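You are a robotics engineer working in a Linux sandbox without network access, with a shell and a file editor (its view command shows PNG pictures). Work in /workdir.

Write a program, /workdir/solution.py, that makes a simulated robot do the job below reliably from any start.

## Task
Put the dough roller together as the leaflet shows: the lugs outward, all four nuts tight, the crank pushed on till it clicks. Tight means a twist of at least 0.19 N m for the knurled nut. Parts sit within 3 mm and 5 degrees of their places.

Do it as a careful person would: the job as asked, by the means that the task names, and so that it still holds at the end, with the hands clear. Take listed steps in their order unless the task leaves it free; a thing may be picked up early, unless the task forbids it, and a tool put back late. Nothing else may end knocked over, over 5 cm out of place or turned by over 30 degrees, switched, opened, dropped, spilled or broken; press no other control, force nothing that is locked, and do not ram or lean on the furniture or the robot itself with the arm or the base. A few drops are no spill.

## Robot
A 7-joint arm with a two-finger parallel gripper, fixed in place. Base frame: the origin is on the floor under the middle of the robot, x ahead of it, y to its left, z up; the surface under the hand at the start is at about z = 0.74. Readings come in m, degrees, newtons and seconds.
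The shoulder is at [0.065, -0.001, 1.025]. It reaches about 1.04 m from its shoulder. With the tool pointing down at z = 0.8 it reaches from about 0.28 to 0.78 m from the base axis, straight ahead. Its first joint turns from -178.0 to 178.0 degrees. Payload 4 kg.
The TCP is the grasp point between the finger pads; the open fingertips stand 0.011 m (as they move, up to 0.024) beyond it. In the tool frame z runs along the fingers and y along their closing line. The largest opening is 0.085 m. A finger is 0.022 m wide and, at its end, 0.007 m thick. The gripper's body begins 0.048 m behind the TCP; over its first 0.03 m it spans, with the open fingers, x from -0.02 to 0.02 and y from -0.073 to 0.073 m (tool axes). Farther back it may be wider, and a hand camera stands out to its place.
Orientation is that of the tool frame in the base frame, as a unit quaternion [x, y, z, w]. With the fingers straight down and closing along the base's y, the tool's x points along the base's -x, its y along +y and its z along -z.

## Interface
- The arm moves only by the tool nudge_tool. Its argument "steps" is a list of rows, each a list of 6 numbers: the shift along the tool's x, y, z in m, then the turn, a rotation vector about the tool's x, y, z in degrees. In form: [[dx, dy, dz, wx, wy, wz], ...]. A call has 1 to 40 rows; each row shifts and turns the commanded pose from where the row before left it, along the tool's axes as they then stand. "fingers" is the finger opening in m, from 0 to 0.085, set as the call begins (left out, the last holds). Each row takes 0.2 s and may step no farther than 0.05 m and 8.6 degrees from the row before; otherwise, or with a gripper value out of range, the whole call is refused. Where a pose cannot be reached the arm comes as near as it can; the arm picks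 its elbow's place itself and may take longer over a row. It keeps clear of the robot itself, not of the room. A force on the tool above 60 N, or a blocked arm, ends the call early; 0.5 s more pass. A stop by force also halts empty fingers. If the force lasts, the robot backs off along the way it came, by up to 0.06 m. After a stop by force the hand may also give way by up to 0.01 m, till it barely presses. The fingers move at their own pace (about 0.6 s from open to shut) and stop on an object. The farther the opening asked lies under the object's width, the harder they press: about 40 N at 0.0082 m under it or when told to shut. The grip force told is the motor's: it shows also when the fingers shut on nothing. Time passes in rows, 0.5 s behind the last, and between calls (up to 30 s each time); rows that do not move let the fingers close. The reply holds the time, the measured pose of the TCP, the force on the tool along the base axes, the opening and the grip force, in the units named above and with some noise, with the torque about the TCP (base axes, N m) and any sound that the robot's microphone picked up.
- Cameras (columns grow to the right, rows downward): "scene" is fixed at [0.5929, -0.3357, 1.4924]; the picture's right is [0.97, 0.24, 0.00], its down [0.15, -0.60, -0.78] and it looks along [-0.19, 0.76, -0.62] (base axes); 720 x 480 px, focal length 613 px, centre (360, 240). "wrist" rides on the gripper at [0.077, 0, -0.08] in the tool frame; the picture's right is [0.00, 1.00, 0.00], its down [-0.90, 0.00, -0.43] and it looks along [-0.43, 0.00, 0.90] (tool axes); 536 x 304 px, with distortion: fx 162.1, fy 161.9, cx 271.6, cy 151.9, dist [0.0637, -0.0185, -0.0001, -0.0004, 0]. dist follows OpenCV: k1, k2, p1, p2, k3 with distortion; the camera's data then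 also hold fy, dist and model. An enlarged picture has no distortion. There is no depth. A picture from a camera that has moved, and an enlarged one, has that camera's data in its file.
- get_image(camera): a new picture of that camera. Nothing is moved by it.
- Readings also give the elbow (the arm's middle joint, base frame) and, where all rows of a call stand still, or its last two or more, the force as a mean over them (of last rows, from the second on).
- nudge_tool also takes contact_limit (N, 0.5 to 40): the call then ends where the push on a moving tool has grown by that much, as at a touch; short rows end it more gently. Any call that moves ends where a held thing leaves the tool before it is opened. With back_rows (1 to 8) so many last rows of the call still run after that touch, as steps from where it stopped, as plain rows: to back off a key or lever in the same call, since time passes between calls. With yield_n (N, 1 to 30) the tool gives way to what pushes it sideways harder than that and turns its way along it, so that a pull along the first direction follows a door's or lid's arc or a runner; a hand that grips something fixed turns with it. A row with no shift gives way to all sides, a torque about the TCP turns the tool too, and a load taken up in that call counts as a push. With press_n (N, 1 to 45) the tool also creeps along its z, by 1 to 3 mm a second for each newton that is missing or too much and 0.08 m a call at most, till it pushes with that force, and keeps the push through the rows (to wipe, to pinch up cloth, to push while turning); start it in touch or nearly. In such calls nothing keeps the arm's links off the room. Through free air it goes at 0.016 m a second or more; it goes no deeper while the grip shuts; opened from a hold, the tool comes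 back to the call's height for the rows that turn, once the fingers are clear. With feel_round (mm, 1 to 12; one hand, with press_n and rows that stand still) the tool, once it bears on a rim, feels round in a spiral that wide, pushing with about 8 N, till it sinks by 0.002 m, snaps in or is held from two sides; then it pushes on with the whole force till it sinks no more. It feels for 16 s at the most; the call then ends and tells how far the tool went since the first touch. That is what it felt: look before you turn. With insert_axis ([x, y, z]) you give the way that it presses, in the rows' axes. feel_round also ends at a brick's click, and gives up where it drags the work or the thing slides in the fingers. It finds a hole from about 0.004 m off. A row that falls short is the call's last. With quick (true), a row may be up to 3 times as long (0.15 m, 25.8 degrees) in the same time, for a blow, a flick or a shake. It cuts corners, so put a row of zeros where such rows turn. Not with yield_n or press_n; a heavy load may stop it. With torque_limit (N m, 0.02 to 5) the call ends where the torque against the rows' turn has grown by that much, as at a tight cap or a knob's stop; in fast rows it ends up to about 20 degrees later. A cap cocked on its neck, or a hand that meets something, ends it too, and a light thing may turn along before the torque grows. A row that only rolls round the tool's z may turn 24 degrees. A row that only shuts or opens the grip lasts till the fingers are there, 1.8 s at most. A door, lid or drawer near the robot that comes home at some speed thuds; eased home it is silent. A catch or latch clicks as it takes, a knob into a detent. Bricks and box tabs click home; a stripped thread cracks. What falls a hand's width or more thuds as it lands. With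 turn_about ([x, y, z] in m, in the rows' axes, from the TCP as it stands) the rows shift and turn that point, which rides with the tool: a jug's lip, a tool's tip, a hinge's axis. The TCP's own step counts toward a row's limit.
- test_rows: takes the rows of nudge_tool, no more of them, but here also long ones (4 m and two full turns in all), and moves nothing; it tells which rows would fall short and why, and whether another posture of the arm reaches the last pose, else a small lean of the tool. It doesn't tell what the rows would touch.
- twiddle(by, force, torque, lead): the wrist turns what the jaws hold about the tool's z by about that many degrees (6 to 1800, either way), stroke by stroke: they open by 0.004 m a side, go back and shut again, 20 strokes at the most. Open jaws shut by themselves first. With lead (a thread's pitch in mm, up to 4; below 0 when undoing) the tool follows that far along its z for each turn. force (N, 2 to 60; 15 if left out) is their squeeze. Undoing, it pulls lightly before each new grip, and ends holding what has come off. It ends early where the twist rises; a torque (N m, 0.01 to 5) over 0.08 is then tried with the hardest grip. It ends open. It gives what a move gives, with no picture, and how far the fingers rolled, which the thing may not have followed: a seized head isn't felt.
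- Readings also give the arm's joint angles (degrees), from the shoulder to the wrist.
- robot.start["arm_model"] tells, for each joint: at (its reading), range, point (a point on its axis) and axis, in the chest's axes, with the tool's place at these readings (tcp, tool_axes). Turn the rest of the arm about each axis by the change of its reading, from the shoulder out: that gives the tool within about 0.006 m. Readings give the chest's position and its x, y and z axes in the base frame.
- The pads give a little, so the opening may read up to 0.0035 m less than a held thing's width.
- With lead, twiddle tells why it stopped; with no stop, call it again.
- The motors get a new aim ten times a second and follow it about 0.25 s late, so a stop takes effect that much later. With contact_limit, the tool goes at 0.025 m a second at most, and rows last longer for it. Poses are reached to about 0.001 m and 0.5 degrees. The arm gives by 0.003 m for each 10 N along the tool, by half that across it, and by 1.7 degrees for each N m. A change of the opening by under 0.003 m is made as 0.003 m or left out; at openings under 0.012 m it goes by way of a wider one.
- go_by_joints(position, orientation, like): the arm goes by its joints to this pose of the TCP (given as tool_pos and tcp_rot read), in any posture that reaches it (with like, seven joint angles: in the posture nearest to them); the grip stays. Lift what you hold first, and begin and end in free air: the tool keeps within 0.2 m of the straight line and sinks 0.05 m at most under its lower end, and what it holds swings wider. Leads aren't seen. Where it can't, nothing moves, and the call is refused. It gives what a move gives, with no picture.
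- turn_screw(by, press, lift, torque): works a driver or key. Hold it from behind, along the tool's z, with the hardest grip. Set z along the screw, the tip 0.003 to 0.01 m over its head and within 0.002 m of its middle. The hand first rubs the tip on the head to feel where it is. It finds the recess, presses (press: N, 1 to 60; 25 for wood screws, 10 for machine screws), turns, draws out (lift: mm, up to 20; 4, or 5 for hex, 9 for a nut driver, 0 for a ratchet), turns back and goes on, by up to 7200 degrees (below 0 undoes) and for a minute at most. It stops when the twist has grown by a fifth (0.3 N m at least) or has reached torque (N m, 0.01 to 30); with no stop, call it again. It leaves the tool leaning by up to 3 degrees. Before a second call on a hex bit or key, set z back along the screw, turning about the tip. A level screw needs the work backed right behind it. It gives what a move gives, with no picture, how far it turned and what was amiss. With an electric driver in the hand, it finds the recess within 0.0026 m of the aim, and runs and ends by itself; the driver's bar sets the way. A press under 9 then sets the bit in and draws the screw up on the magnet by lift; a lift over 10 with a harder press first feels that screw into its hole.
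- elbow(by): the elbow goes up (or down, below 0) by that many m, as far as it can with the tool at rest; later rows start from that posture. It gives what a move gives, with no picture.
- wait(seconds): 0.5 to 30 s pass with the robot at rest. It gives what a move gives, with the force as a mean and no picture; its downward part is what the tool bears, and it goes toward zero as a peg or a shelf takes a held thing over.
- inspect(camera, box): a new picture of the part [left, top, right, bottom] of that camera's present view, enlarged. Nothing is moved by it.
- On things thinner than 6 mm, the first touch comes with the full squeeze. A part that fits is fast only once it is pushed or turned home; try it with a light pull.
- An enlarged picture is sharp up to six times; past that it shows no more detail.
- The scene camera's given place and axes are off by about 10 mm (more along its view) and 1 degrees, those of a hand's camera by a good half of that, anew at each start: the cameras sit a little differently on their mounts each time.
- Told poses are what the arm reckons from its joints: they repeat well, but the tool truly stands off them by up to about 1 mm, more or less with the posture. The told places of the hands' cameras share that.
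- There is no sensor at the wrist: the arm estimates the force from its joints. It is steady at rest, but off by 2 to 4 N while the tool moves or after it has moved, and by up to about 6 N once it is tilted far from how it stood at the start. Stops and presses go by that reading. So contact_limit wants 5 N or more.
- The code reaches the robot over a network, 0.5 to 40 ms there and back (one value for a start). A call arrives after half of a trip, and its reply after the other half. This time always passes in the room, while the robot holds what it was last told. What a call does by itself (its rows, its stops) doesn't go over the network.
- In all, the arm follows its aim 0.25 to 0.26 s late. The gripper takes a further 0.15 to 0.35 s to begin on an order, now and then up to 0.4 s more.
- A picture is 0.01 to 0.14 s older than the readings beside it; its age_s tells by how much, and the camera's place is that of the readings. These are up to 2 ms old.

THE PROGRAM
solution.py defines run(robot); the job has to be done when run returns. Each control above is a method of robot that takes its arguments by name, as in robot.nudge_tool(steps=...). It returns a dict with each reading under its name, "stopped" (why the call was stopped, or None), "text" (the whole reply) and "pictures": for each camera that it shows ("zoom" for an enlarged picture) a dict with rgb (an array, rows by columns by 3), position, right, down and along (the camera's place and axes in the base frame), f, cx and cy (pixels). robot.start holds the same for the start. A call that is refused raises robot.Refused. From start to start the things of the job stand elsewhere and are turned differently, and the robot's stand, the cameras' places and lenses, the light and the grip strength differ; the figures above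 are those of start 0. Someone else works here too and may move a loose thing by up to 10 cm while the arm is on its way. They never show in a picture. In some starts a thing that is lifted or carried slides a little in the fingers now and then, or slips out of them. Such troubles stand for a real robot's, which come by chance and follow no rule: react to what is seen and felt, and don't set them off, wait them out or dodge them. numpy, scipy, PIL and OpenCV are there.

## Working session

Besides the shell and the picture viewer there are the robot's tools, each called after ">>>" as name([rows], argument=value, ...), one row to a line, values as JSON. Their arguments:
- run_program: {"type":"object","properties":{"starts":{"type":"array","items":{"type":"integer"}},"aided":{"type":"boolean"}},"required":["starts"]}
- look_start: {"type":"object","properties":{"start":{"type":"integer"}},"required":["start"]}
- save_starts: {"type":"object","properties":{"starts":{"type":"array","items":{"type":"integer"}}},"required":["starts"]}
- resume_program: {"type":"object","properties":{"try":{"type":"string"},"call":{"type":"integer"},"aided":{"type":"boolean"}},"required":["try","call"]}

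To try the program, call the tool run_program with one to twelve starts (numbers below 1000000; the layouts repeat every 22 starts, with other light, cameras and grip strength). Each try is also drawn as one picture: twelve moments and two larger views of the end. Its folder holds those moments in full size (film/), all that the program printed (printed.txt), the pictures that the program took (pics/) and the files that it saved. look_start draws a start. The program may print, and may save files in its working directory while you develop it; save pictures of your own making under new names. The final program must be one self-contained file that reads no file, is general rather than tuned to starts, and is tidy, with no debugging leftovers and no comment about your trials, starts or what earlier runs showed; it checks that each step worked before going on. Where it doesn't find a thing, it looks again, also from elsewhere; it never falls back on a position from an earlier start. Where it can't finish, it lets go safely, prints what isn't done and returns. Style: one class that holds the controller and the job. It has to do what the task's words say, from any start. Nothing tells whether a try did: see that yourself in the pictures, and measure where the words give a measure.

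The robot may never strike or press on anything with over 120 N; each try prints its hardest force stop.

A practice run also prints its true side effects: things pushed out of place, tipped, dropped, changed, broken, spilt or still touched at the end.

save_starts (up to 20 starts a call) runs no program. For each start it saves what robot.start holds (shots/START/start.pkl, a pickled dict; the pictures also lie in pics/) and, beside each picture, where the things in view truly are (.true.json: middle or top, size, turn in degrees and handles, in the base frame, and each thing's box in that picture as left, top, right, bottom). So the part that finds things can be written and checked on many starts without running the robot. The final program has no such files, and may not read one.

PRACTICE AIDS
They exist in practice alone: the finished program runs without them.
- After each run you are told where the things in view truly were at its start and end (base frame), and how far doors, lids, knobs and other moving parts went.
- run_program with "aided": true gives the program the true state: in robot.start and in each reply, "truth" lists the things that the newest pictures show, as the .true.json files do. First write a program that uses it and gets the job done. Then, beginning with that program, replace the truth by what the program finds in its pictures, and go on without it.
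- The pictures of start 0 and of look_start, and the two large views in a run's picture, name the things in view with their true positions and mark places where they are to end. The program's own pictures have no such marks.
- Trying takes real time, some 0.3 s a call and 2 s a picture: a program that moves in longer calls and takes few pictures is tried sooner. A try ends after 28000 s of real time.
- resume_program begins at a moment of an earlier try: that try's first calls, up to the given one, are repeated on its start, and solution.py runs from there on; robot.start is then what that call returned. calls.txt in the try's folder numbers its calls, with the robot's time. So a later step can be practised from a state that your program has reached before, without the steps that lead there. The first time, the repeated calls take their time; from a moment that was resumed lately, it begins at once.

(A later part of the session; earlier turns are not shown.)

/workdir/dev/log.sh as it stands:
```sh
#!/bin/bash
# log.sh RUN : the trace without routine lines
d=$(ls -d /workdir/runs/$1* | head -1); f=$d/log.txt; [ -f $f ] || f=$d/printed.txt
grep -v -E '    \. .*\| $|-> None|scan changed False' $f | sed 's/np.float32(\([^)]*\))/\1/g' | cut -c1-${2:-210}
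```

```bash
cd /workdir && dev/log.sh 018_start13 230 | awk -F'[][|]' '$2+0>=560' | head -90
```

```text
[563|145] sight_held share 0.68 0.68 167 moved [-1.4, -0.0, 1.9] -0.1 0.2s [299.2, -100.8, 298.2] yaw 70.5 tilt 0.2 err [0.7, 0.7, -1.0] yaw -19.8 vs -35.0 tilt 0
[566|146] sight_held share 0.74 0.76 166 moved [0.1, 0.0, -0.0] 0.2 0.3s [97.3, 28.7, 186.7] yaw 179.9 tilt 0.2 err [0.5, 0.7, -1.6] yaw 89.5 vs 74.0 tilt 0
[566|146] sight_frame share 0.91 33 x [1.05, -0.6, -0.0, 0.21, 0.14, -0.05]
[568|146] settled [0.23, 0.11, 0.47] 0.33 lean 0>167 j4 69 j7 79
[568|146] short 18.47 off [0.23, 0.11, 18.47] F [0.6, 1.1, 2.7]
[569|146] short 4.47 off [-1.18, 0.8, 4.47] F [-0.6, 3.0, 2.4]
[570|146]    . twiddle 0 {'by': 1080.0, 'force': 15.0, 'torque': 0.3, 'lead': 1.0} t 1675.4 F [0.6, -1.1, -0.1] T [0.23, 0.13, 0.13] op 0.0388 0.0 j [18.0, 44.0, 47.0, 72.0, -32.0, 77.0, -168.0] | fingers rolled: 990.0 / strokes: 
[570|146] short 3.07 off [-0.38, 0.2, 3.07] F [1.1, 0.6, -0.1]
[571|146]    . twiddle 0 {'by': 1080.0, 'force': 15.0, 'torque': 0.3, 'lead': 1.0} t 1734.6 F [-0.1, -1.1, -1.0] T [0.42, 0.0, -0.07] op 0.0388 0.1 j [19.0, 44.0, 46.0, 71.0, -30.0, 77.0, -169.0] | fingers rolled: 720.0 / strokes:
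[571|146] short 2.57 off [-0.68, 0.5, 2.57] F [1.1, -0.1, -1.0]
[572|146]    . twiddle 0 {'by': 1080.0, 'force': 15.0, 'torque': 0.3, 'lead': 1.0} t 1787.2 F [-1.8, 0.6, 0.1] T [-0.05, -0.09, -0.15] op 0.0392 0.0 j [5.0, 39.0, 18.0, 70.0, -11.0, 72.0, -64.0] | fingers rolled: 457.0 / strokes: 
[573|146]    . twiddle 0 {'by': 90.0, 'force': 15.0, 'torque': 0.45, 'lead': 1.0} t 1799.3 F [-1.2, 0.3, 0.3] T [0.13, -0.02, 0.05] op 0.0384 0.0 j [6.0, 40.0, 21.0, 70.0, -13.0, 72.0, -75.0] | fingers rolled: 1.0 / strokes: 2 / s
[577|147] sight_frame share 0.63 225 x [-0.15, -0.47, 0.12, -0.91, 0.02, -0.36]
[577|147] sight_seated nut [0.68, 0.7, 0.22, 0.24, 0.24] ([-0.04, 0.53, -0.93], 0.83, 'err [0.4, -0.0, -1.2] yaw 89.6 vs 46.0 tilt 0')
[577|147] == fitted nut clock 1802.8
[577|147] choose crank seat w24 cost 12 at [239.8, 78.2, 11.8] yaw 32.3 tilt 0.0 lean 15>32 j4 32 j7 -35 2.4s
[584|149] sight_lying True [0.71, 0.71] [237.5, 78.2, 11.1] yaw 32.3 tilt 0.0 err [0.0, -0.3, -1.1] yaw -58.1 vs 32.0 tilt 90
[586|149]    . nudge_tool 11 {'contact_limit': 8.0} t 1820.0 F [0.5, 1.1, -0.2] T [-0.35, 0.14, -0.07] op 0.0364 0.0 j [-22.0, 73.0, 1.0, 30.0, -10.0, 90.0, -35.0] | stopped in row 10: touch
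[586|149] !! crank: the hand did not get where it was to go (stopped in row 10: the force on the tool changed by as much as was asked; the commanded pose now lies on the row's line, as far along as the tool got)
[588|149] search ['crank'] mishap False
[595|153] scan 0 -> 0 missing ['crank']
[600|155] recognise 1 ('bridge', 'crank') [246.0, 101.0, 15.0] [[0.34, 0.33, 0.25], [0.83, 0.83, 0.22]] -> ('crank', '[239.9, 78.2, 11.8] yaw 32.2 tilt 0.0', 'err [0.0, -2.8, -0.4] yaw -58.1 vs 32.0 tilt 90') 0.8s
[600|155] scan 0 -> 1 missing []
[600|155] searched; unfound set() [('leaflet', '[-322.4, 222.4, -0.1] yaw 3.4 tilt 0.0'), ('cradle', '[-250.4, -56.9, 0.1] yaw 14.3 tilt 0.0')]
[600|155] choose crank seat w24 cost 12 at [239.9, 78.2, 11.8] yaw 32.2 tilt 0.0 lean 15>32 j4 32 j7 -35 2.5s
[606|157] sight_lying True [0.73, 0.73] [237.8, 78.2, 11.1] yaw 32.3 tilt 0.0 err [0.0, -0.7, -1.1] yaw -58.1 vs 32.0 tilt 90
[608|157]    . nudge_tool 11 {'contact_limit': 8.0} t 1857.5 F [0.3, -0.8, 0.8] T [0.23, 0.06, -0.15] op 0.036 0.1 j [-22.0, 72.0, 2.0, 30.0, -10.0, 90.0, -34.0] | stopped in row 10: touch
[608|157] !! crank: the hand did not get where it was to go (stopped in row 10: the force on the tool changed by as much as was asked; the commanded pose now lies on the row's line, as far along as the tool got)
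[610|157] search ['crank'] mishap False
[616|160] scan 0 -> 0 missing ['crank']
[621|162] recognise 1 ('bridge', 'crank') [245.0, 101.0, 15.0] [[0.33, 0.32, 0.24], [0.82, 0.82, 0.21]] -> ('crank', '[239.6, 77.9, 11.7] yaw 32.1 tilt 0.0', 'err [0.7, -2.6, -0.5] yaw -58.2 vs 32.0 tilt 90') 0.8s
[621|162] scan 0 -> 1 missing []
[621|162] searched; unfound set() [('leaflet', '[-322.4, 222.4, -0.1] yaw 3.4 tilt 0.0'), ('cradle', '[-250.4, -56.9, 0.1] yaw 14.3 tilt 0.0')]
[621|162] choose crank seat w24 cost 12 at [239.6, 77.9, 11.7] yaw 32.1 tilt 0.0 lean 15>32 j4 32 j7 -35 2.3s
[627|164] sight_lying True [0.73, 0.73] [237.4, 78.3, 11.6] yaw 32.2 tilt 0.0 err [1.1, -0.4, -0.6] yaw -58.2 vs 32.0 tilt 90
[629|164]    . nudge_tool 12 {'contact_limit': 8.0} t 1893.2 F [0.1, -1.1, 0.4] T [0.18, 0.32, -0.16] op 0.0364 0.0 j [-22.0, 72.0, 1.0, 30.0, -10.0, 89.0, -35.0] | stopped in row 11: touch
[629|164] !! crank: the hand did not get where it was to go (stopped in row 11: the force on the tool changed by as much as was asked; the commanded pose now lies on the row's line, as far along as the tool got)
[631|164] search ['crank'] mishap False
[639|169] scan 0 -> 0 missing ['crank']
[644|171] recognise 1 ('bridge', 'crank') [245.0, 101.0, 15.0] [[0.35, 0.35, 0.25], [0.84, 0.83, 0.23]] -> ('crank', '[239.3, 78.0, 11.7] yaw 32.0 tilt 0.0', 'err [0.7, -2.4, -0.5] yaw -58.3 vs 32.0 tilt 90') 0.6s
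[644|171] scan 0 -> 1 missing []
[644|171] searched; unfound set() [('leaflet', '[-322.4, 222.4, -0.1] yaw 3.4 tilt 0.0'), ('cradle', '[-250.4, -56.9, 0.1] yaw 14.3 tilt 0.0')]
[644|171] choose crank seat w24 cost 12 at [239.3, 78.0, 11.7] yaw 32.0 tilt 0.0 lean 15>32 j4 32 j7 -35 1.9s
[651|174] sight_lying True [0.72, 0.72] [237.2, 78.2, 11.1] yaw 32.1 tilt 0.0 err [1.0, -0.3, -1.1] yaw -58.3 vs 32.0 tilt 90
[653|174]    . nudge_tool 11 {'contact_limit': 8.0} t 1929.8 F [-0.2, 1.8, 0.3] T [-0.25, 0.2, -0.06] op 0.0368 0.1 j [-22.0, 72.0, 3.0, 30.0, -11.0, 89.0, -34.0] | stopped in row 10: touch
[653|174] !! crank: the hand did not get where it was to go (stopped in row 10: the force on the tool changed by as much as was asked; the commanded pose now lies on the row's line, as far along as the tool got)
[655|174] search ['crank'] mishap False
[661|177] scan 0 -> 0 missing ['crank']
[666|179] recognise 1 ('bridge', 'crank') [245.0, 101.0, 15.0] [[0.35, 0.35, 0.22], [0.83, 0.82, 0.23]] -> ('crank', '[239.4, 78.2, 11.8] yaw 32.0 tilt 0.0', 'err [1.0, -2.6, -0.4] yaw -58.4 vs 32.0 tilt 90') 0.6s
[666|179] scan 0 -> 1 missing []
[666|179] searched; unfound set() [('leaflet', '[-322.4, 222.4, -0.1] yaw 3.4 tilt 0.0'), ('cradle', '[-250.4, -56.9, 0.1] yaw 14.3 tilt 0.0')]
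[666|179] choose crank seat w24 cost 12 at [239.4, 78.2, 11.8] yaw 32.0 tilt 0.0 lean 15>32 j4 32 j7 -35 1.9s
[672|181] sight_lying True [0.72, 0.72] [237.5, 78.1, 11.4] yaw 32.1 tilt 0.0 err [0.9, -0.5, -0.8] yaw -58.3 vs 32.0 tilt 90
[674|181]    . nudge_tool 12 {'contact_limit': 8.0} t 1964.2 F [0.5, -1.1, 0.5] T [0.17, 0.12, -0.27] op 0.0356 0.1 j [-22.0, 72.0, 1.0, 31.0, -10.0, 89.0, -34.0] | stopped in row 11: touch
[674|181] !! crank: the hand did not get where it was to go (stopped in row 11: the force on the tool changed by as much as was asked; the commanded pose now lies on the row's line, as far along as the tool got)
[676|181] search ['crank'] mishap False
[682|184] scan 0 -> 0 missing ['crank']
[687|186] recognise 1 ('bridge', 'crank') [244.0, 100.0, 15.0] [[0.34, 0.33, 0.24], [0.84, 0.83, 0.24]] -> ('crank', '[239.4, 78.2, 11.8] yaw 32.0 tilt 0.0', 'err [0.9, -2.5, -0.4] yaw -58.4 vs 32.0 tilt 90') 0.6s
[687|186] scan 0 -> 1 missing []
[687|186] searched; unfound set() [('leaflet', '[-322.4, 222.4, -0.1] yaw 3.4 tilt 0.0'), ('cradle', '[-250.4, -56.9, 0.1] yaw 14.3 tilt 0.0')]
[687|186] choose crank seat w24 cost 12 at [239.4, 78.2, 11.8] yaw 32.0 tilt 0.0 lean 15>32 j4 32 j7 -35 1.9s
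[694|189] sight_lying True [0.7, 0.7] [237.0, 78.0, 11.3] yaw 32.0 tilt 0.0 err [0.8, -0.2, -0.9] yaw -58.4 vs 32.0 tilt 90
[700|190] sight_held share 0.78 0.78 349 moved [0.2, -0.1, -0.3] 0.3 0.2s [206.5, -7.4, 312.5] yaw 32.0 tilt 0.1 err [0.5, 0.0, -0.7] yaw -58.4 vs 32.0 tilt 90
[703|191] sight_held share 0.71 0.71 346 moved [0.1, -0.1, 0.1] -0.3 0.3s [153.8, -0.1, 89.7] yaw -0.3 tilt 0.2 err [-0.2, 0.5, -0.6] yaw -90.7 vs 0.0 tilt 90
[703|191] sight_frame share 0.67 113 x [-0.38, 0.41, -0.19, 0.02, 0.02, 0.02]
[706|191] settled [0.68, 0.0, 0.24] 0.26 lean 15>-0 j4 78 j7 -62
[706|191] short 20.68 off [20.68, 0.0, 0.24] F [2.0, -0.7, -2.2]
[707|191] short 1.38 off [1.38, -0.02, -0.45] F [2.4, -1.5, -2.5]
[708|191]    . nudge_tool 12 {'contact_limit': 8.0} t 2021.8 F [0.2, -2.6, -3.7] T [0.29, 0.21, 0.06] op 0.024 42.3 j [-18.0, 45.0, 1.0, 80.0, -17.0, 61.0, -64.0] | heard: snap / stopped in row 9: touch
[709|191]    . nudge_tool 10 {'contact_limit': 6.0} t 2023.9 F [0.4, -0.2, -3.8] T [0.3, 0.23, 0.1] op 0.0236 41.4 j [-18.0, 45.0, 1.0, 80.0, -17.0, 61.0, -63.0] | stopped in row 8: touch
[709|191] short 2.18 off [2.18, -0.22, -0.65] F [0.2, 0.4, -3.8]
[710|191]    . nudge_tool 15 {'contact_limit': 12.0} t 2026.4 F [-0.6, -3.3, -6.0] T [0.25, -0.01, -0.04] op 0.024 42.1 j [-17.0, 45.0, 1.0, 80.0, -17.0, 61.0, -64.0] | stopped in row 10: touch
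[714|192] sight_frame share 0.55 276 x [-0.51, -0.07, -0.02, -0.35, 0.13, 0.08]
[714|192] sight_seated crank [0.73, 0.7, 0.5, 0.41, 0.38, 0.33] ([0.52, 0.43, -0.22], 0.71, 'err [-0.4, -0.8, 0.5] yaw -90.3 vs 0.0 tilt 90')
[714|192] == fitted crank clock 2030.0
[714|192] !! The dough roller is put together.
[715|192] !! END wall 2143 cpu 123 fitted 15 clock 2032.8
```

```bash
cd /workdir && dev/log.sh 018_start14 230 | awk -F'[][|]' '$2+0>=505' | head -60; ls runs/018_start13 | tail -50
```

```text
[505|137] sight_lying True [0.82, 0.82] [147.1, 189.1, 12.7] yaw 2.5 tilt 0.0 err [1.0, 0.2, 0.4] yaw -42.4 vs 48.0 tilt 90
[511|138] sight_held share 0.72 0.74 220 moved [-0.7, 0.1, 0.0] -0.2 0.3s [126.3, 144.1, 312.1] yaw 2.6 tilt 0.3 err [0.4, -0.0, -0.3] yaw -42.3 vs 48.0 tilt 90
[514|138]    . nudge_tool 10 {'contact_limit': 6.0} t 1698.4 F [-1.5, 1.7, 1.2] T [-0.33, 0.27, 0.02] op 0.0081 34.7 j [-15.0, 51.0, -5.0, 90.0, -29.0, 48.0, 123.0] | stopped in row 10: touch
[516|138] set down crank [242.5, -203.9, 12.0] yaw 44.9 tilt 0.0 lean 25>-45 j4 90 j7 126
[516|138] choose crank seat w24 cost 10 at [242.5, -203.9, 12.0] yaw 44.9 tilt 0.0 lean 15>45 j4 76 j7 0 2.0s
[523|140] sight_lying True [0.68, 0.68] [243.2, -203.2, 12.5] yaw 44.9 tilt 0.0 err [1.2, 0.4, 0.0] yaw -0.0 vs 90.0 tilt 90
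[525|140]    . nudge_tool 12 {'contact_limit': 8.0} t 1723.7 F [-1.9, 0.3, 1.5] T [0.11, -0.07, -0.04] op 0.0364 0.0 j [-0.0, 53.0, 1.0, 75.0, -0.0, 67.0, 1.0] | stopped in row 11: touch
[525|140] !! crank: the hand did not get where it was to go (stopped in row 11: the force on the tool changed by as much as was asked; the commanded pose now lies on the row's line, as far along as the tool got)
[527|140] search ['crank'] mishap False
[533|143] scan 0 -> 0 missing ['crank']
[538|145] recognise 1 ('bridge', 'crank') [244.0, -182.0, 15.0] [[0.34, 0.33, 0.24], [0.67, 0.33, 0.26]] -> ('crank', '[242.9, -203.1, 12.0] yaw 44.9 tilt 0.0', 'err [1.0, 0.7, -0.4] yaw 0.0 vs 90.0 tilt 90') 0.8s
[538|145] scan 0 -> 1 missing []
[538|145] searched; unfound set() [('leaflet', '[-215.9, 191.7, 0.0] yaw 7.3 tilt 0.0'), ('cradle', '[-358.9, 49.3, -0.0] yaw -3.9 tilt 0.0')]
[538|145] choose crank seat w24 cost 10 at [242.9, -203.1, 12.0] yaw 44.9 tilt 0.0 lean 15>45 j4 76 j7 0 2.0s
[544|147] sight_lying True [0.7, 0.7] [243.0, -203.1, 12.3] yaw 44.9 tilt 0.0 err [1.1, 0.6, -0.1] yaw -0.0 vs 90.0 tilt 90
[546|147]    . nudge_tool 11 {'contact_limit': 8.0} t 1757.3 F [-0.8, 1.2, 0.1] T [-0.01, 0.12, 0.09] op 0.0364 0.2 j [0.0, 53.0, 1.0, 75.0, -1.0, 67.0, 1.0] | stopped in row 10: touch
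[546|147] !! crank: the hand did not get where it was to go (stopped in row 10: the force on the tool changed by as much as was asked; the commanded pose now lies on the row's line, as far along as the tool got)
[548|147] search ['crank'] mishap False
[554|150] scan 0 -> 0 missing ['crank']
[559|152] recognise 1 ('bridge', 'crank') [244.0, -181.0, 15.0] [[0.36, 0.34, 0.24], [0.66, 0.34, 0.21]] -> ('crank', '[243.3, -203.0, 12.0] yaw 45.2 tilt 0.0', 'err [0.2, 0.6, -0.4] yaw 0.2 vs 90.0 tilt 90') 0.8s
[559|152] scan 0 -> 1 missing []
[559|152] searched; unfound set() [('leaflet', '[-215.9, 191.7, 0.0] yaw 7.3 tilt 0.0'), ('cradle', '[-358.9, 49.3, -0.0] yaw -3.9 tilt 0.0')]
[559|152] choose crank seat w24 cost 10 at [243.3, -203.0, 12.0] yaw 45.2 tilt 0.0 lean 15>45 j4 76 j7 1 1.9s
[565|154] sight_lying True [0.69, 0.69] [243.4, -202.9, 12.1] yaw 45.1 tilt 0.0 err [0.4, 0.6, -0.3] yaw 0.1 vs 90.0 tilt 90
[567|154]    . nudge_tool 12 {'contact_limit': 8.0} t 1791.0 F [-0.9, 0.3, 1.1] T [0.04, 0.17, 0.04] op 0.0356 0.0 j [-0.0, 53.0, 0.0, 75.0, -0.0, 66.0, 1.0] | stopped in row 11: touch
[567|154] !! crank: the hand did not get where it was to go (stopped in row 11: the force on the tool changed by as much as was asked; the commanded pose now lies on the row's line, as far along as the tool got)
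[569|154] search ['crank'] mishap False
[575|157] scan 0 -> 0 missing ['crank']
[580|159] recognise 1 ('bridge', 'crank') [244.0, -181.0, 15.0] [[0.36, 0.35, 0.25], [0.68, 0.33, 0.21]] -> ('crank', '[243.5, -203.0, 12.0] yaw 45.2 tilt 0.0', 'err [0.4, 0.5, -0.4] yaw 0.2 vs 90.0 tilt 90') 0.7s
[580|159] scan 0 -> 1 missing []
[580|159] searched; unfound set() [('leaflet', '[-215.9, 191.7, 0.0] yaw 7.3 tilt 0.0'), ('cradle', '[-358.9, 49.3, -0.0] yaw -3.9 tilt 0.0')]
[580|159] choose crank seat w24 cost 10 at [243.5, -203.0, 12.0] yaw 45.2 tilt 0.0 lean 15>45 j4 76 j7 1 2.0s
[586|161] sight_lying True [0.72, 0.72] [243.6, -202.8, 12.4] yaw 45.1 tilt 0.0 err [0.6, 0.5, -0.0] yaw 0.1 vs 90.0 tilt 90
[588|161]    . nudge_tool 12 {'contact_limit': 8.0} t 1824.8 F [-1.7, 1.6, 0.7] T [-0.05, 0.08, -0.04] op 0.0364 0.0 j [-0.0, 54.0, 0.0, 74.0, -0.0, 67.0, 1.0] | stopped in row 11: touch
[588|161] !! crank: the hand did not get where it was to go (stopped in row 11: the force on the tool changed by as much as was asked; the commanded pose now lies on the row's line, as far along as the tool got)
[590|161] search ['crank'] mishap False
[596|164] scan 0 -> 0 missing ['crank']
[601|166] recognise 1 ('bridge', 'crank') [244.0, -181.0, 15.0] [[0.35, 0.34, 0.26], [0.66, 0.31, 0.21]] -> ('crank', '[243.7, -202.4, 12.0] yaw 45.4 tilt 0.0', 'err [0.8, 1.0, -0.4] yaw 0.5 vs 90.0 tilt 90') 0.5s
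[601|166] scan 0 -> 1 missing []
[601|166] searched; unfound set() [('leaflet', '[-215.9, 191.7, 0.0] yaw 7.3 tilt 0.0'), ('cradle', '[-358.9, 49.3, -0.0] yaw -3.9 tilt 0.0')]
[601|166] choose crank seat w24 cost 10 at [243.7, -202.4, 12.0] yaw 45.4 tilt 0.0 lean 15>45 j4 76 j7 1 1.6s
[607|168] sight_lying True [0.68, 0.68] [244.0, -202.6, 12.4] yaw 45.3 tilt 0.0 err [1.0, 0.6, -0.0] yaw 0.4 vs 90.0 tilt 90
[613|169] sight_held share 0.7 0.7 364 moved [0.3, 0.0, -0.2] -0.3 0.2s [244.2, -201.8, 313.9] yaw 45.2 tilt 0.3 err [0.6, -0.2, 0.4] yaw 0.3 vs 90.0 tilt 90
[616|170] sight_held share 0.65 0.65 364 moved [-0.1, 0.0, -0.0] -0.2 0.3s [149.9, -0.9, 89.8] yaw -0.2 tilt 0.6 err [0.5, -0.9, 0.4] yaw -45.1 vs 45.0 tilt 90
[616|170] sight_frame share 0.62 147 x [-0.32, 0.04, 0.04, 0.04, -0.0, 0.04]
[618|170] settled [-1.05, 0.06, 0.11] 0.22 lean 15>0 j4 53 j7 -54
[618|170] short 18.95 off [18.95, 0.06, 0.11] F [-2.8, -2.1, -0.8]
[619|170]    . nudge_tool 5 {'contact_limit': 6.0} t 1877.5 F [1.4, -1.5, -1.1] T [0.09, 0.22, -0.09] op 0.0235 35.2 j [14.0, 56.0, 0.0, 56.0, -13.0, 76.0, -55.0] | heard: snap
[619|170] short 1.35 off [1.35, -0.41, 0.41] F [2.1, -0.1, -1.1]
[620|170]    . nudge_tool 12 {'contact_limit': 8.0} t 1879.5 F [2.5, -1.0, 0.7] T [0.01, 0.28, -0.02] op 0.0235 35.4 j [14.0, 55.0, 0.0, 57.0, -13.0, 75.0, -55.0] | stopped in row 7: touch
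[621|170]    . nudge_tool 10 {'contact_limit': 6.0} t 1881.2 F [-1.1, -0.3, 1.4] T [-0.01, 0.16, -0.04] op 0.0235 35.3 j [14.0, 56.0, 0.0, 57.0, -13.0, 76.0, -55.0] | stopped in row 6: touch
[621|170] short 2.76 off [2.76, -0.13, 0.11] F [-0.6, -1.0, 1.4]
[622|170]    . nudge_tool 16 {'contact_limit': 12.0} t 1884.1 F [0.6, -1.6, 0.6] T [0.05, 0.15, -0.12] op 0.0235 35.1 j [14.0, 55.0, 0.0, 58.0, -13.0, 74.0, -55.0] | stopped in row 12: touch
[626|171] sight_frame share 0.52 271 x [-0.33, -0.26, -0.16, 0.27, 0.18, -0.11]
[626|171] sight_seated crank [0.32, 0.69, 0.22, 0.19, 0.16] ([0.89, 0.42, 0.06], 0.69, 'err [1.4, -0.8, -0.0] yaw -44.9 vs 45.0 tilt 90')
[626|171] == fitted crank clock 1887.6
[626|171] !! The dough roller is put together.
[627|171] !! END wall 2095 cpu 110 fitted 15 clock 1890.4
o099_held.jpg
o100_frame.jpg
o101_seated.jpg
o105_lying.jpg
o106_held.jpg
o108_lying.jpg
o109_held.jpg
o110_frame.jpg
o111_seated.jpg
o113_lying.jpg
o114_held.jpg
o115_frame.jpg
o116_seated.jpg
o118_lying.jpg
o119_held.jpg
o120_frame.jpg
o121_seated.jpg
o123_lying.jpg
o124_held.jpg
o125_frame.jpg
o126_seated.jpg
o128_lying.jpg
o129_held.jpg
o130_frame.jpg
o131_seated.jpg
o133_lying.jpg
o135_lying.jpg
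o136_held.jpg
o137_frame.jpg
o138_frame.jpg
o139_seated.jpg
o141_lying.jpg
o142_held.jpg
o144_lying.jpg
o145_held.jpg
o146_frame.jpg
o147_seated.jpg
o149_lying.jpg
o157_lying.jpg
o164_lying.jpg
o174_lying.jpg
o181_lying.jpg
o189_lying.jpg
o190_held.jpg
o191_frame.jpg
o192_seated.jpg
pics
printed.txt
solution.py
states.pkl
```

```bash
cd /workdir && dev/log.sh 018_start18 330 | awk -F'[][|]' '$2+0>=375 && $2+0<=440' | head -70
```

```text
[377|107] sight_frame share 0.41 133 x [-0.13, 0.06, 0.15, -0.38, -0.04, 0.07]
[377|107] sight_seated bridge [0.86, 0.85, 0.67, 0.67, 0.67, 0.37, 0.3, 0.24] ([-0.23, 0.49, 0.89], 0.93, 'err [-0.4, 0.4, 1.0] yaw 89.6 vs -90.0 tilt 0')
[377|107] == fitted bridge clock 731.7
[377|107] choose nut seat w26 cost 93 at [60.4, -108.3, -0.1] yaw 90.4 tilt 0.1 lean 10>-60 j4 105 j7 -7 82.7s
[384|109] sight_lying True [0.66, 0.65] [61.7, -107.6, 0.5] yaw 92.4 tilt 0.1 err [-0.6, -0.2, 0.7] yaw 2.3 vs 33.0 tilt 0
[390|110] sight_held share 0.57 0.58 162 moved [-0.1, -0.2, 1.2] 0.1 0.2s [59.8, -109.6, 300.6] yaw 90.5 tilt 0.1 err [-1.2, -0.6, -0.2] yaw 0.4 vs 34.0 tilt 0
[393|111] sight_held share 0.62 0.63 162 moved [-0.0, -0.0, 0.1] 0.2 0.2s [-97.8, 28.8, 187.3] yaw 134.9 tilt 0.1 err [-0.7, -1.1, -0.4] yaw 44.8 vs 78.0 tilt 0
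[393|111] sight_frame share 0.64 137 x [0.19, 0.43, 0.71, 0.27, 0.3, -0.81]
[394|111] settled [-0.23, 0.14, -0.37] 0.15 lean 10>-15 j4 29 j7 39
[394|111] short 17.63 off [-0.23, 0.14, 17.63] F [-2.7, -0.7, -0.6]
[395|111] short 4.33 off [0.19, -0.15, 4.33] F [-1.5, -1.7, 0.7]
[396|111]    . twiddle 0 {'by': 1080.0, 'force': 15.0, 'torque': 0.3, 'lead': 1.0} t 851.5 F [-0.9, 3.0, -1.8] T [-0.37, -0.19, -0.25] op 0.0384 0.0 j [41.0, 57.0, 20.0, 34.0, -23.0, 83.0, -155.0] | fingers rolled: 740.0 / strokes: 7
[396|111] short 8.53 off [0.79, -0.95, 8.53] F [-3.0, -0.9, -1.8]
[397|111]    . twiddle 0 {'by': 1080.0, 'force': 15.0, 'torque': 0.3, 'lead': 1.0} t 878.5 F [-0.6, 1.9, 1.8] T [-0.38, -0.13, 0.04] op 0.0 33.5 j [34.0, 58.0, -9.0, 31.0, 3.0, 83.0, 30.0] | fingers rolled: 41.0 / strokes: 1 / stopped: the grip shut on nothing
[397|111] !! nut: the nut could not be turned (the grip shut on nothing)
[403|112] sight_frame share 0.61 242 x [0.05, -0.01, 0.4, 0.11, 0.51, -0.29]
[403|112] sight_seated nut [0.63, 0.66, 0.68, 0.69, 0.22] ([-0.16, -0.03, 3.72], 0.49, 'err [-0.6, 0.3, 1.0] yaw 44.9 vs -4.0 tilt 0')
[406|112] short 2.53 off [-0.81, 0.05, 2.53] F [-2.7, -1.2, 0.8]
[407|112]    . twiddle 0 {'by': 1080.0, 'force': 15.0, 'torque': 0.3, 'lead': 1.0} t 951.3 F [1.3, 3.3, -0.2] T [-0.4, 0.08, -0.25] op 0.0 33.4 j [34.0, 58.0, -8.0, 31.0, 1.0, 84.0, 32.0] | fingers rolled: 599.0 / strokes: 5 / stopped: the grip shut on nothing
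[407|112] !! nut: the nut could not be turned (the grip shut on nothing)
[413|113] sight_frame share 0.62 241 x [0.1, 0.21, 0.28, -0.19, 0.6, -0.17]
[413|113] sight_seated nut [0.6, 0.63, 0.65, 0.2, 0.21] ([-0.02, 0.03, 1.83], 0.45, 'err [-0.5, 0.2, 0.1] yaw 44.9 vs 119.0 tilt 0')
[416|113] short 0.93 off [-0.01, -0.14, 0.93] F [-4.0, -0.4, -1.3]
[417|113]    . twiddle 0 {'by': 1080.0, 'force': 15.0, 'torque': 0.3, 'lead': 1.0} t 1022.4 F [-0.4, 5.3, -0.4] T [-0.78, -0.34, -0.28] op 0.0 33.8 j [33.0, 58.0, -8.0, 32.0, -0.0, 82.0, 25.0] | fingers rolled: 598.0 / strokes: 5 / stopped: the grip shut on nothing
[417|113] !! nut: the nut could not be turned (the grip shut on nothing)
[423|114] sight_frame share 0.62 238 x [0.02, 0.32, 0.33, -0.21, 0.66, -0.29]
[423|114] sight_seated nut [0.6, 0.62, 0.63, 0.22, 0.2] ([-0.18, -0.14, 0.48], 0.49, 'err [-0.7, 0.3, 0.7] yaw 44.9 vs -131.0 tilt 0')
[426|114] short 0.13 off [-0.21, -0.04, 0.13] F [-3.8, 2.0, -0.9]
[427|114]    . twiddle 0 {'by': 1080.0, 'force': 15.0, 'torque': 0.3, 'lead': 1.0} t 1052.5 F [-1.2, 3.8, -1.0] T [-0.58, -0.19, -0.26] op 0.0384 0.0 j [40.0, 60.0, 18.0, 30.0, -22.0, 86.0, -102.0] | fingers rolled: 132.0 / strokes: 3 / stopped: the twist at the wrist rose to the torque asked for
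[428|114]    . twiddle 0 {'by': 90.0, 'force': 15.0, 'torque': 0.45, 'lead': 1.0} t 1067.1 F [0.2, 1.7, -1.8] T [-0.32, -0.11, -0.22] op 0.0384 0.0 j [41.0, 59.0, 23.0, 31.0, -27.0, 86.0, -149.0] | fingers rolled: 36.0 / strokes: 2 / stopped: the twist at the wrist rose to the torque asked for
[432|115] sight_frame share 0.71 101 x [0.32, 0.07, 0.26, -0.47, -0.2, -0.56]
[432|115] sight_seated nut [0.71, 0.72, 0.24, 0.24, 0.15] ([-0.04, 0.15, -0.77], 0.82, 'err [-0.4, 0.2, -0.5] yaw 44.9 vs 49.0 tilt 0')
[432|115] == fitted nut clock 1070.7
[432|115] choose nut seat w26 cost 2 at [117.8, -173.0, 0.1] yaw 89.8 tilt 0.1 lean 0>-137 j4 110 j7 -3 1.2s
[439|117] sight_lying True [0.62, 0.63] [118.1, -172.1, 0.7] yaw 84.3 tilt 0.1 err [-0.2, 0.5, 1.0] yaw -5.8 vs 105.0 tilt 0
```

```bash
cd /workdir && dev/log.sh 018_start8 230 | awk -F'[][|]' '$2+0>=205 && $2+0<=250' | head -70; echo; dev/log.sh 018_start9 230 | awk -F'[][|]' '$2+0>=160 && $2+0<=230' | head -70
```

```text
[208| 71] sight_lying True [0.69, 0.69] [-332.8, 144.9, 34.4] yaw 2.5 tilt 0.0 err [-0.4, 0.5, 0.0] yaw -42.5 vs -133.0 tilt 90
[214| 72] sight_held share 0.65 0.67 342 moved [0.5, 0.1, -0.4] -0.3 0.3s [-304.6, 81.6, 313.9] yaw 2.3 tilt 0.2 err [-0.3, -0.2, 0.6] yaw -42.7 vs -132.0 tilt 90
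[217| 73] sight_held share 0.63 0.65 346 moved [-0.9, -0.0, 0.1] 0.1 0.4s [-0.4, 0.5, 166.8] yaw 0.1 tilt 0.3 err [-0.4, 0.3, 0.6] yaw -44.9 vs -134.0 tilt 90
[217| 73] sight_frame share 0.79 237 x [0.13, 0.03, 0.32, 0.17, -0.44, -0.01]
[222| 73] settled [0.38, 0.31, -0.06] 0.46 lean 0>-173 j4 86 j7 -84
[222| 73] short 31.94 off [0.38, 0.31, 31.94] F [-0.4, 0.6, -3.1]
[223| 73]    . nudge_tool 9 {'contact_limit': 6.0} t 389.8 F [0.9, -1.2, -3.5] T [0.0, 0.16, 0.0] op 0.0436 35.4 j [38.0, 33.0, 0.0, 86.0, -0.0, 61.0, -83.0] | stopped in row 4: touch
[223| 73] short 24.74 off [0.52, 1.44, 24.74] F [1.5, -0.2, -3.5]
[224| 73] short 26.64 off [-0.12, -1.03, 26.64] F [0.6, 0.9, -4.0]
[225| 73]    . nudge_tool 8 {'contact_limit': 6.0} t 391.9 F [-0.8, 1.7, -3.1] T [-0.34, -0.01, 0.09] op 0.0436 35.7 j [39.0, 33.0, 1.0, 87.0, -0.0, 60.0, -83.0] | stopped in row 3: touch
[225| 73] short 22.24 off [0.02, -0.18, 22.24] F [-1.8, 0.6, -3.1]
[226| 73]    . nudge_tool 3 {'press_n': 8.0, 'feel_round': 3.0, 'insert_axis': [-0.002, -0.001, 1.0]} t 394.7 F [0.9, -0.2, -1.1] T [0.03, 0.07, 0.06] op 0.0436 35.6 j [37.0, 34.0, -0.0, 88.0, -2.0, 59.0, -81.0] | the tool went si
[226| 73] short 12.44 off [1.22, -0.53, 12.44] F [0.8, 0.5, -1.1]
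[227| 73]    . nudge_tool 4 {'contact_limit': 6.0} t 395.7 F [0.4, -0.5, -1.3] T [0.04, 0.06, 0.05] op 0.0436 35.9 j [37.0, 34.0, -0.0, 88.0, -2.0, 59.0, -81.0] | stopped in row 3: touch
[227| 73] short 12.44 off [1.29, -0.46, 12.44] F [0.6, -0.1, -1.3]
[228| 73]    . nudge_tool 4 {'contact_limit': 6.0} t 396.8 F [0.2, -0.2, -1.5] T [-0.04, 0.0, 0.0] op 0.0436 35.8 j [37.0, 34.0, -0.0, 88.0, -2.0, 59.0, -81.0] | stopped in row 3: touch
[228| 73] short 12.44 off [1.44, -0.46, 12.44] F [0.3, 0.0, -1.5]
[228| 73] !! idle roller: the idle roller did not go in
[231| 74] sight_held share 0.48 0.7 350 moved [-4.3, -0.1, 0.0] -4.8 0.3s [-4.8, 0.1, 313.7] yaw -0.2 tilt 4.8 err [0.2, -0.8, 0.5] yaw -45.2 vs -163.0 tilt 95
[234| 75] sight_held share 0.65 0.65 321 moved [-0.8, -0.1, -0.2] 0.4 0.4s [-0.2, -1.5, 166.8] yaw 0.1 tilt 11.7 err [-0.7, 0.8, 0.5] yaw -44.9 vs -134.0 tilt 90
[234| 75] sight_frame share 0.81 222 x [-0.18, 0.22, 0.04, 0.23, -0.49, -0.31]
[237| 75] settled [0.04, 0.31, -0.43] 0.27 lean 12>112 j4 72 j7 -88
[237| 75] short 31.57 off [0.04, 0.31, 31.57] F [-1.3, -1.0, -1.7]
[238| 75]    . nudge_tool 9 {'contact_limit': 6.0} t 412.9 F [-2.2, 0.4, 0.1] T [-0.25, -0.38, 0.24] op 0.0436 36.2 j [42.0, 42.0, 1.0, 75.0, 5.0, 74.0, -87.0] | stopped in row 9: touch
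[238| 75] short 0.17 off [0.17, -0.38, 0.17] F [-1.8, -1.3, 0.1]
[239| 76] sight_held share 0.68 0.7 322 moved [0.1, -0.0, -0.0] 0.1 0.4s [0.3, -0.1, 136.0] yaw 0.1 tilt 11.3 err [-0.4, 0.4, -0.2] yaw -44.9 vs -135.0 tilt 90
[239| 76] sight_frame share 0.8 202 x [-0.12, 0.23, 0.17, 0.02, -0.67, -0.26]
[239| 76] bedded off [0.22, -0.4, 0.08]
[243| 77] sight_frame share 0.78 283 x [-0.21, 0.33, 0.19, -0.18, -0.6, -0.04]
[243| 77] sight_seated idle roller [0.57, 0.59, 0.25, 0.34, 0.34, 0.32, 0.22, 0.2] ([0.88, -0.36, -0.42], 0.81, 'err [-0.1, -0.2, -0.7] yaw -44.9 vs -135.0 tilt 90')
[243| 77] == fitted idle roller clock 417.1
[243| 77] choose pressure block seat w15 cost 24 at [72.5, 180.8, 0.0] yaw 13.3 tilt 0.0 lean 0>-54 j4 34 j7 116 0.3s

[166| 65] sight_lying True [0.82, 0.82] [-24.9, -110.7, 0.3] yaw 0.9 tilt 0.0 err [-0.0, 0.8, 0.2] yaw -89.3 vs -89.0 tilt 0
[172| 66] sight_held share 0.79 0.79 289 moved [0.1, 0.3, -0.5] -0.4 0.2s [-24.8, -109.6, 303.5] yaw 0.8 tilt 0.2 err [-0.1, 0.5, 0.5] yaw -89.4 vs -89.0 tilt 0
[174| 66]    . nudge_tool 9 {} t 299.7 F [0.3, -1.1, 2.4] T [0.07, 0.11, 0.05] op 0.0 29.7 j [15.0, 20.0, -3.0, 106.0, -12.0, 51.0, 80.0] | heard: thud / stopped in row 9: the held thing left the tool
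[174| 66] !! bush: the bush has left the fingers
[178| 67] sight_frame share 0.59 284 x [0.11, 0.07, 0.65, 0.13, -0.67, -0.19]
[178| 67] sight_seated bush [0.79, 0.74, 0.73, 0.73, 0.73, 0.69, 0.34, 0.37] ([-0.02, 0.25, -1.63], 0.79, 'err [0.4, 0.5, -1.7] yaw -90.0 vs -90.0 tilt 0')
[178| 67] == fitted bush clock 305.8
[178| 67] choose driving roller seat w44 cost 36 at [-331.6, -35.2, 33.9] yaw 2.8 tilt 0.0 lean 6>-88 j4 30 j7 -152 10.8s
[185| 69] sight_lying True [0.66, 0.66] [-332.2, -36.1, 34.1] yaw 2.5 tilt 0.0 err [0.2, 0.8, 0.2] yaw -87.7 vs -177.0 tilt 90
[191| 70] sight_held share 0.45 0.47 359 moved [1.1, 0.1, -0.0] -0.2 0.3s [-262.5, -67.9, 314.0] yaw 2.6 tilt 0.3 err [1.0, 0.0, -0.1] yaw -87.5 vs -178.0 tilt 90
[192| 70] REFUSED go_by_joints it found no way there; nothing moved
[193| 70] REFUSED go_by_joints it found no way there; nothing moved
[198| 71] sight_held share 0.37 0.44 363 moved [0.3, -0.0, -1.5] -4.1 0.3s [0.8, -2.0, 169.8] yaw 3.4 tilt 45.7 err [-1.6, -0.3, 1.8] yaw -86.8 vs 0.0 tilt 90
[198| 71] sight_frame share 0.66 294 x [0.7, -1.13, 0.04, -0.08, 0.37, 0.18]
[198| 71] !! driving roller: there is no way to set the driving roller down
[200| 72] sight_held share 0.37 0.39 320 moved [0.1, 0.0, 0.5] 0.6 0.3s [29.6, -13.3, 321.8] yaw 2.9 tilt 45.5 err [-1.2, -0.2, 1.0] yaw -87.3 vs 0.0 tilt 90
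[203| 73] sight_held share 0.4 0.43 330 moved [0.3, 0.0, -0.0] 0.7 0.3s [0.9, 0.2, 168.0] yaw -0.8 tilt 45.0 err [-0.7, -0.5, 1.1] yaw -91.0 vs -7.0 tilt 87
[203| 73] sight_frame share 0.61 278 x [0.44, -0.78, 0.16, 0.02, 0.23, 0.25]
[208| 73] settled [-0.35, 0.25, -0.2] 0.27 lean 51>-94 j4 124 j7 128
[208| 73] short 77.8 off [-0.35, 0.25, 77.8] F [-0.4, -0.5, -2.6]
[209| 73]    . nudge_tool 21 {'contact_limit': 6.0} t 403.9 F [-0.3, -0.1, -5.5] T [0.0, -0.09, 0.1] op 0.0436 37.0 j [69.0, 40.0, 1.0, 126.0, 96.0, 47.0, 109.0] | stopped in row 21: touch
[209| 73] short 5.7 off [-0.01, 0.32, 5.7] F [0.1, -0.3, -5.5]
[210| 73] short 8.5 off [-0.11, -0.58, 8.5] F [1.0, -0.6, -7.3]
[211| 73]    . nudge_tool 3 {'contact_limit': 6.0} t 406.1 F [0.3, 2.0, -2.8] T [-0.06, 0.15, -0.01] op 0.0436 36.5 j [69.0, 41.0, 1.0, 126.0, 96.0, 47.0, 110.0] | stopped in row 3: touch
[211| 73] short 1.4 off [-0.4, -1.18, 1.4] F [-2.0, 0.3, -2.8]
[212| 74] sight_held share 0.44 0.48 298 moved [0.2, 0.0, 1.4] -1.7 0.3s [0.4, -1.0, 91.5] yaw 1.5 tilt 44.9 err [-0.2, -0.9, 1.1] yaw -88.7 vs -1.0 tilt 90
[212| 74] sight_frame share 0.63 290 x [0.88, -1.03, 0.77, 0.24, 0.6, 0.32]
[214| 74] bedded off [0.1, -0.07, 0.43]
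[218| 75] sight_frame share 0.65 424 x [0.7, -0.87, 0.7, 0.32, 0.93, 0.09]
[218| 75] sight_seated driving roller [0.46, 0.35, 0.3, 0.2, 0.16, 0.21, 0.19, 0.18] ([-0.38, 0.07, -0.49], 0.56, 'err [0.4, 0.8, 0.4] yaw -90.2 vs 0.0 tilt 90')
[218| 75] == fitted driving roller clock 413.0
[218| 75] choose spacer seat w15 cost 27 at [290.9, 15.3, 0.4] yaw -76.5 tilt 0.0 lean 10>-77 j4 131 j7 32 3.7s
[225| 77] sight_lying True [0.76, 0.76] [292.1, 15.9, 1.0] yaw -76.5 tilt 0.0 err [0.8, 0.2, 0.8] yaw -166.6 vs -166.0 tilt 0
```

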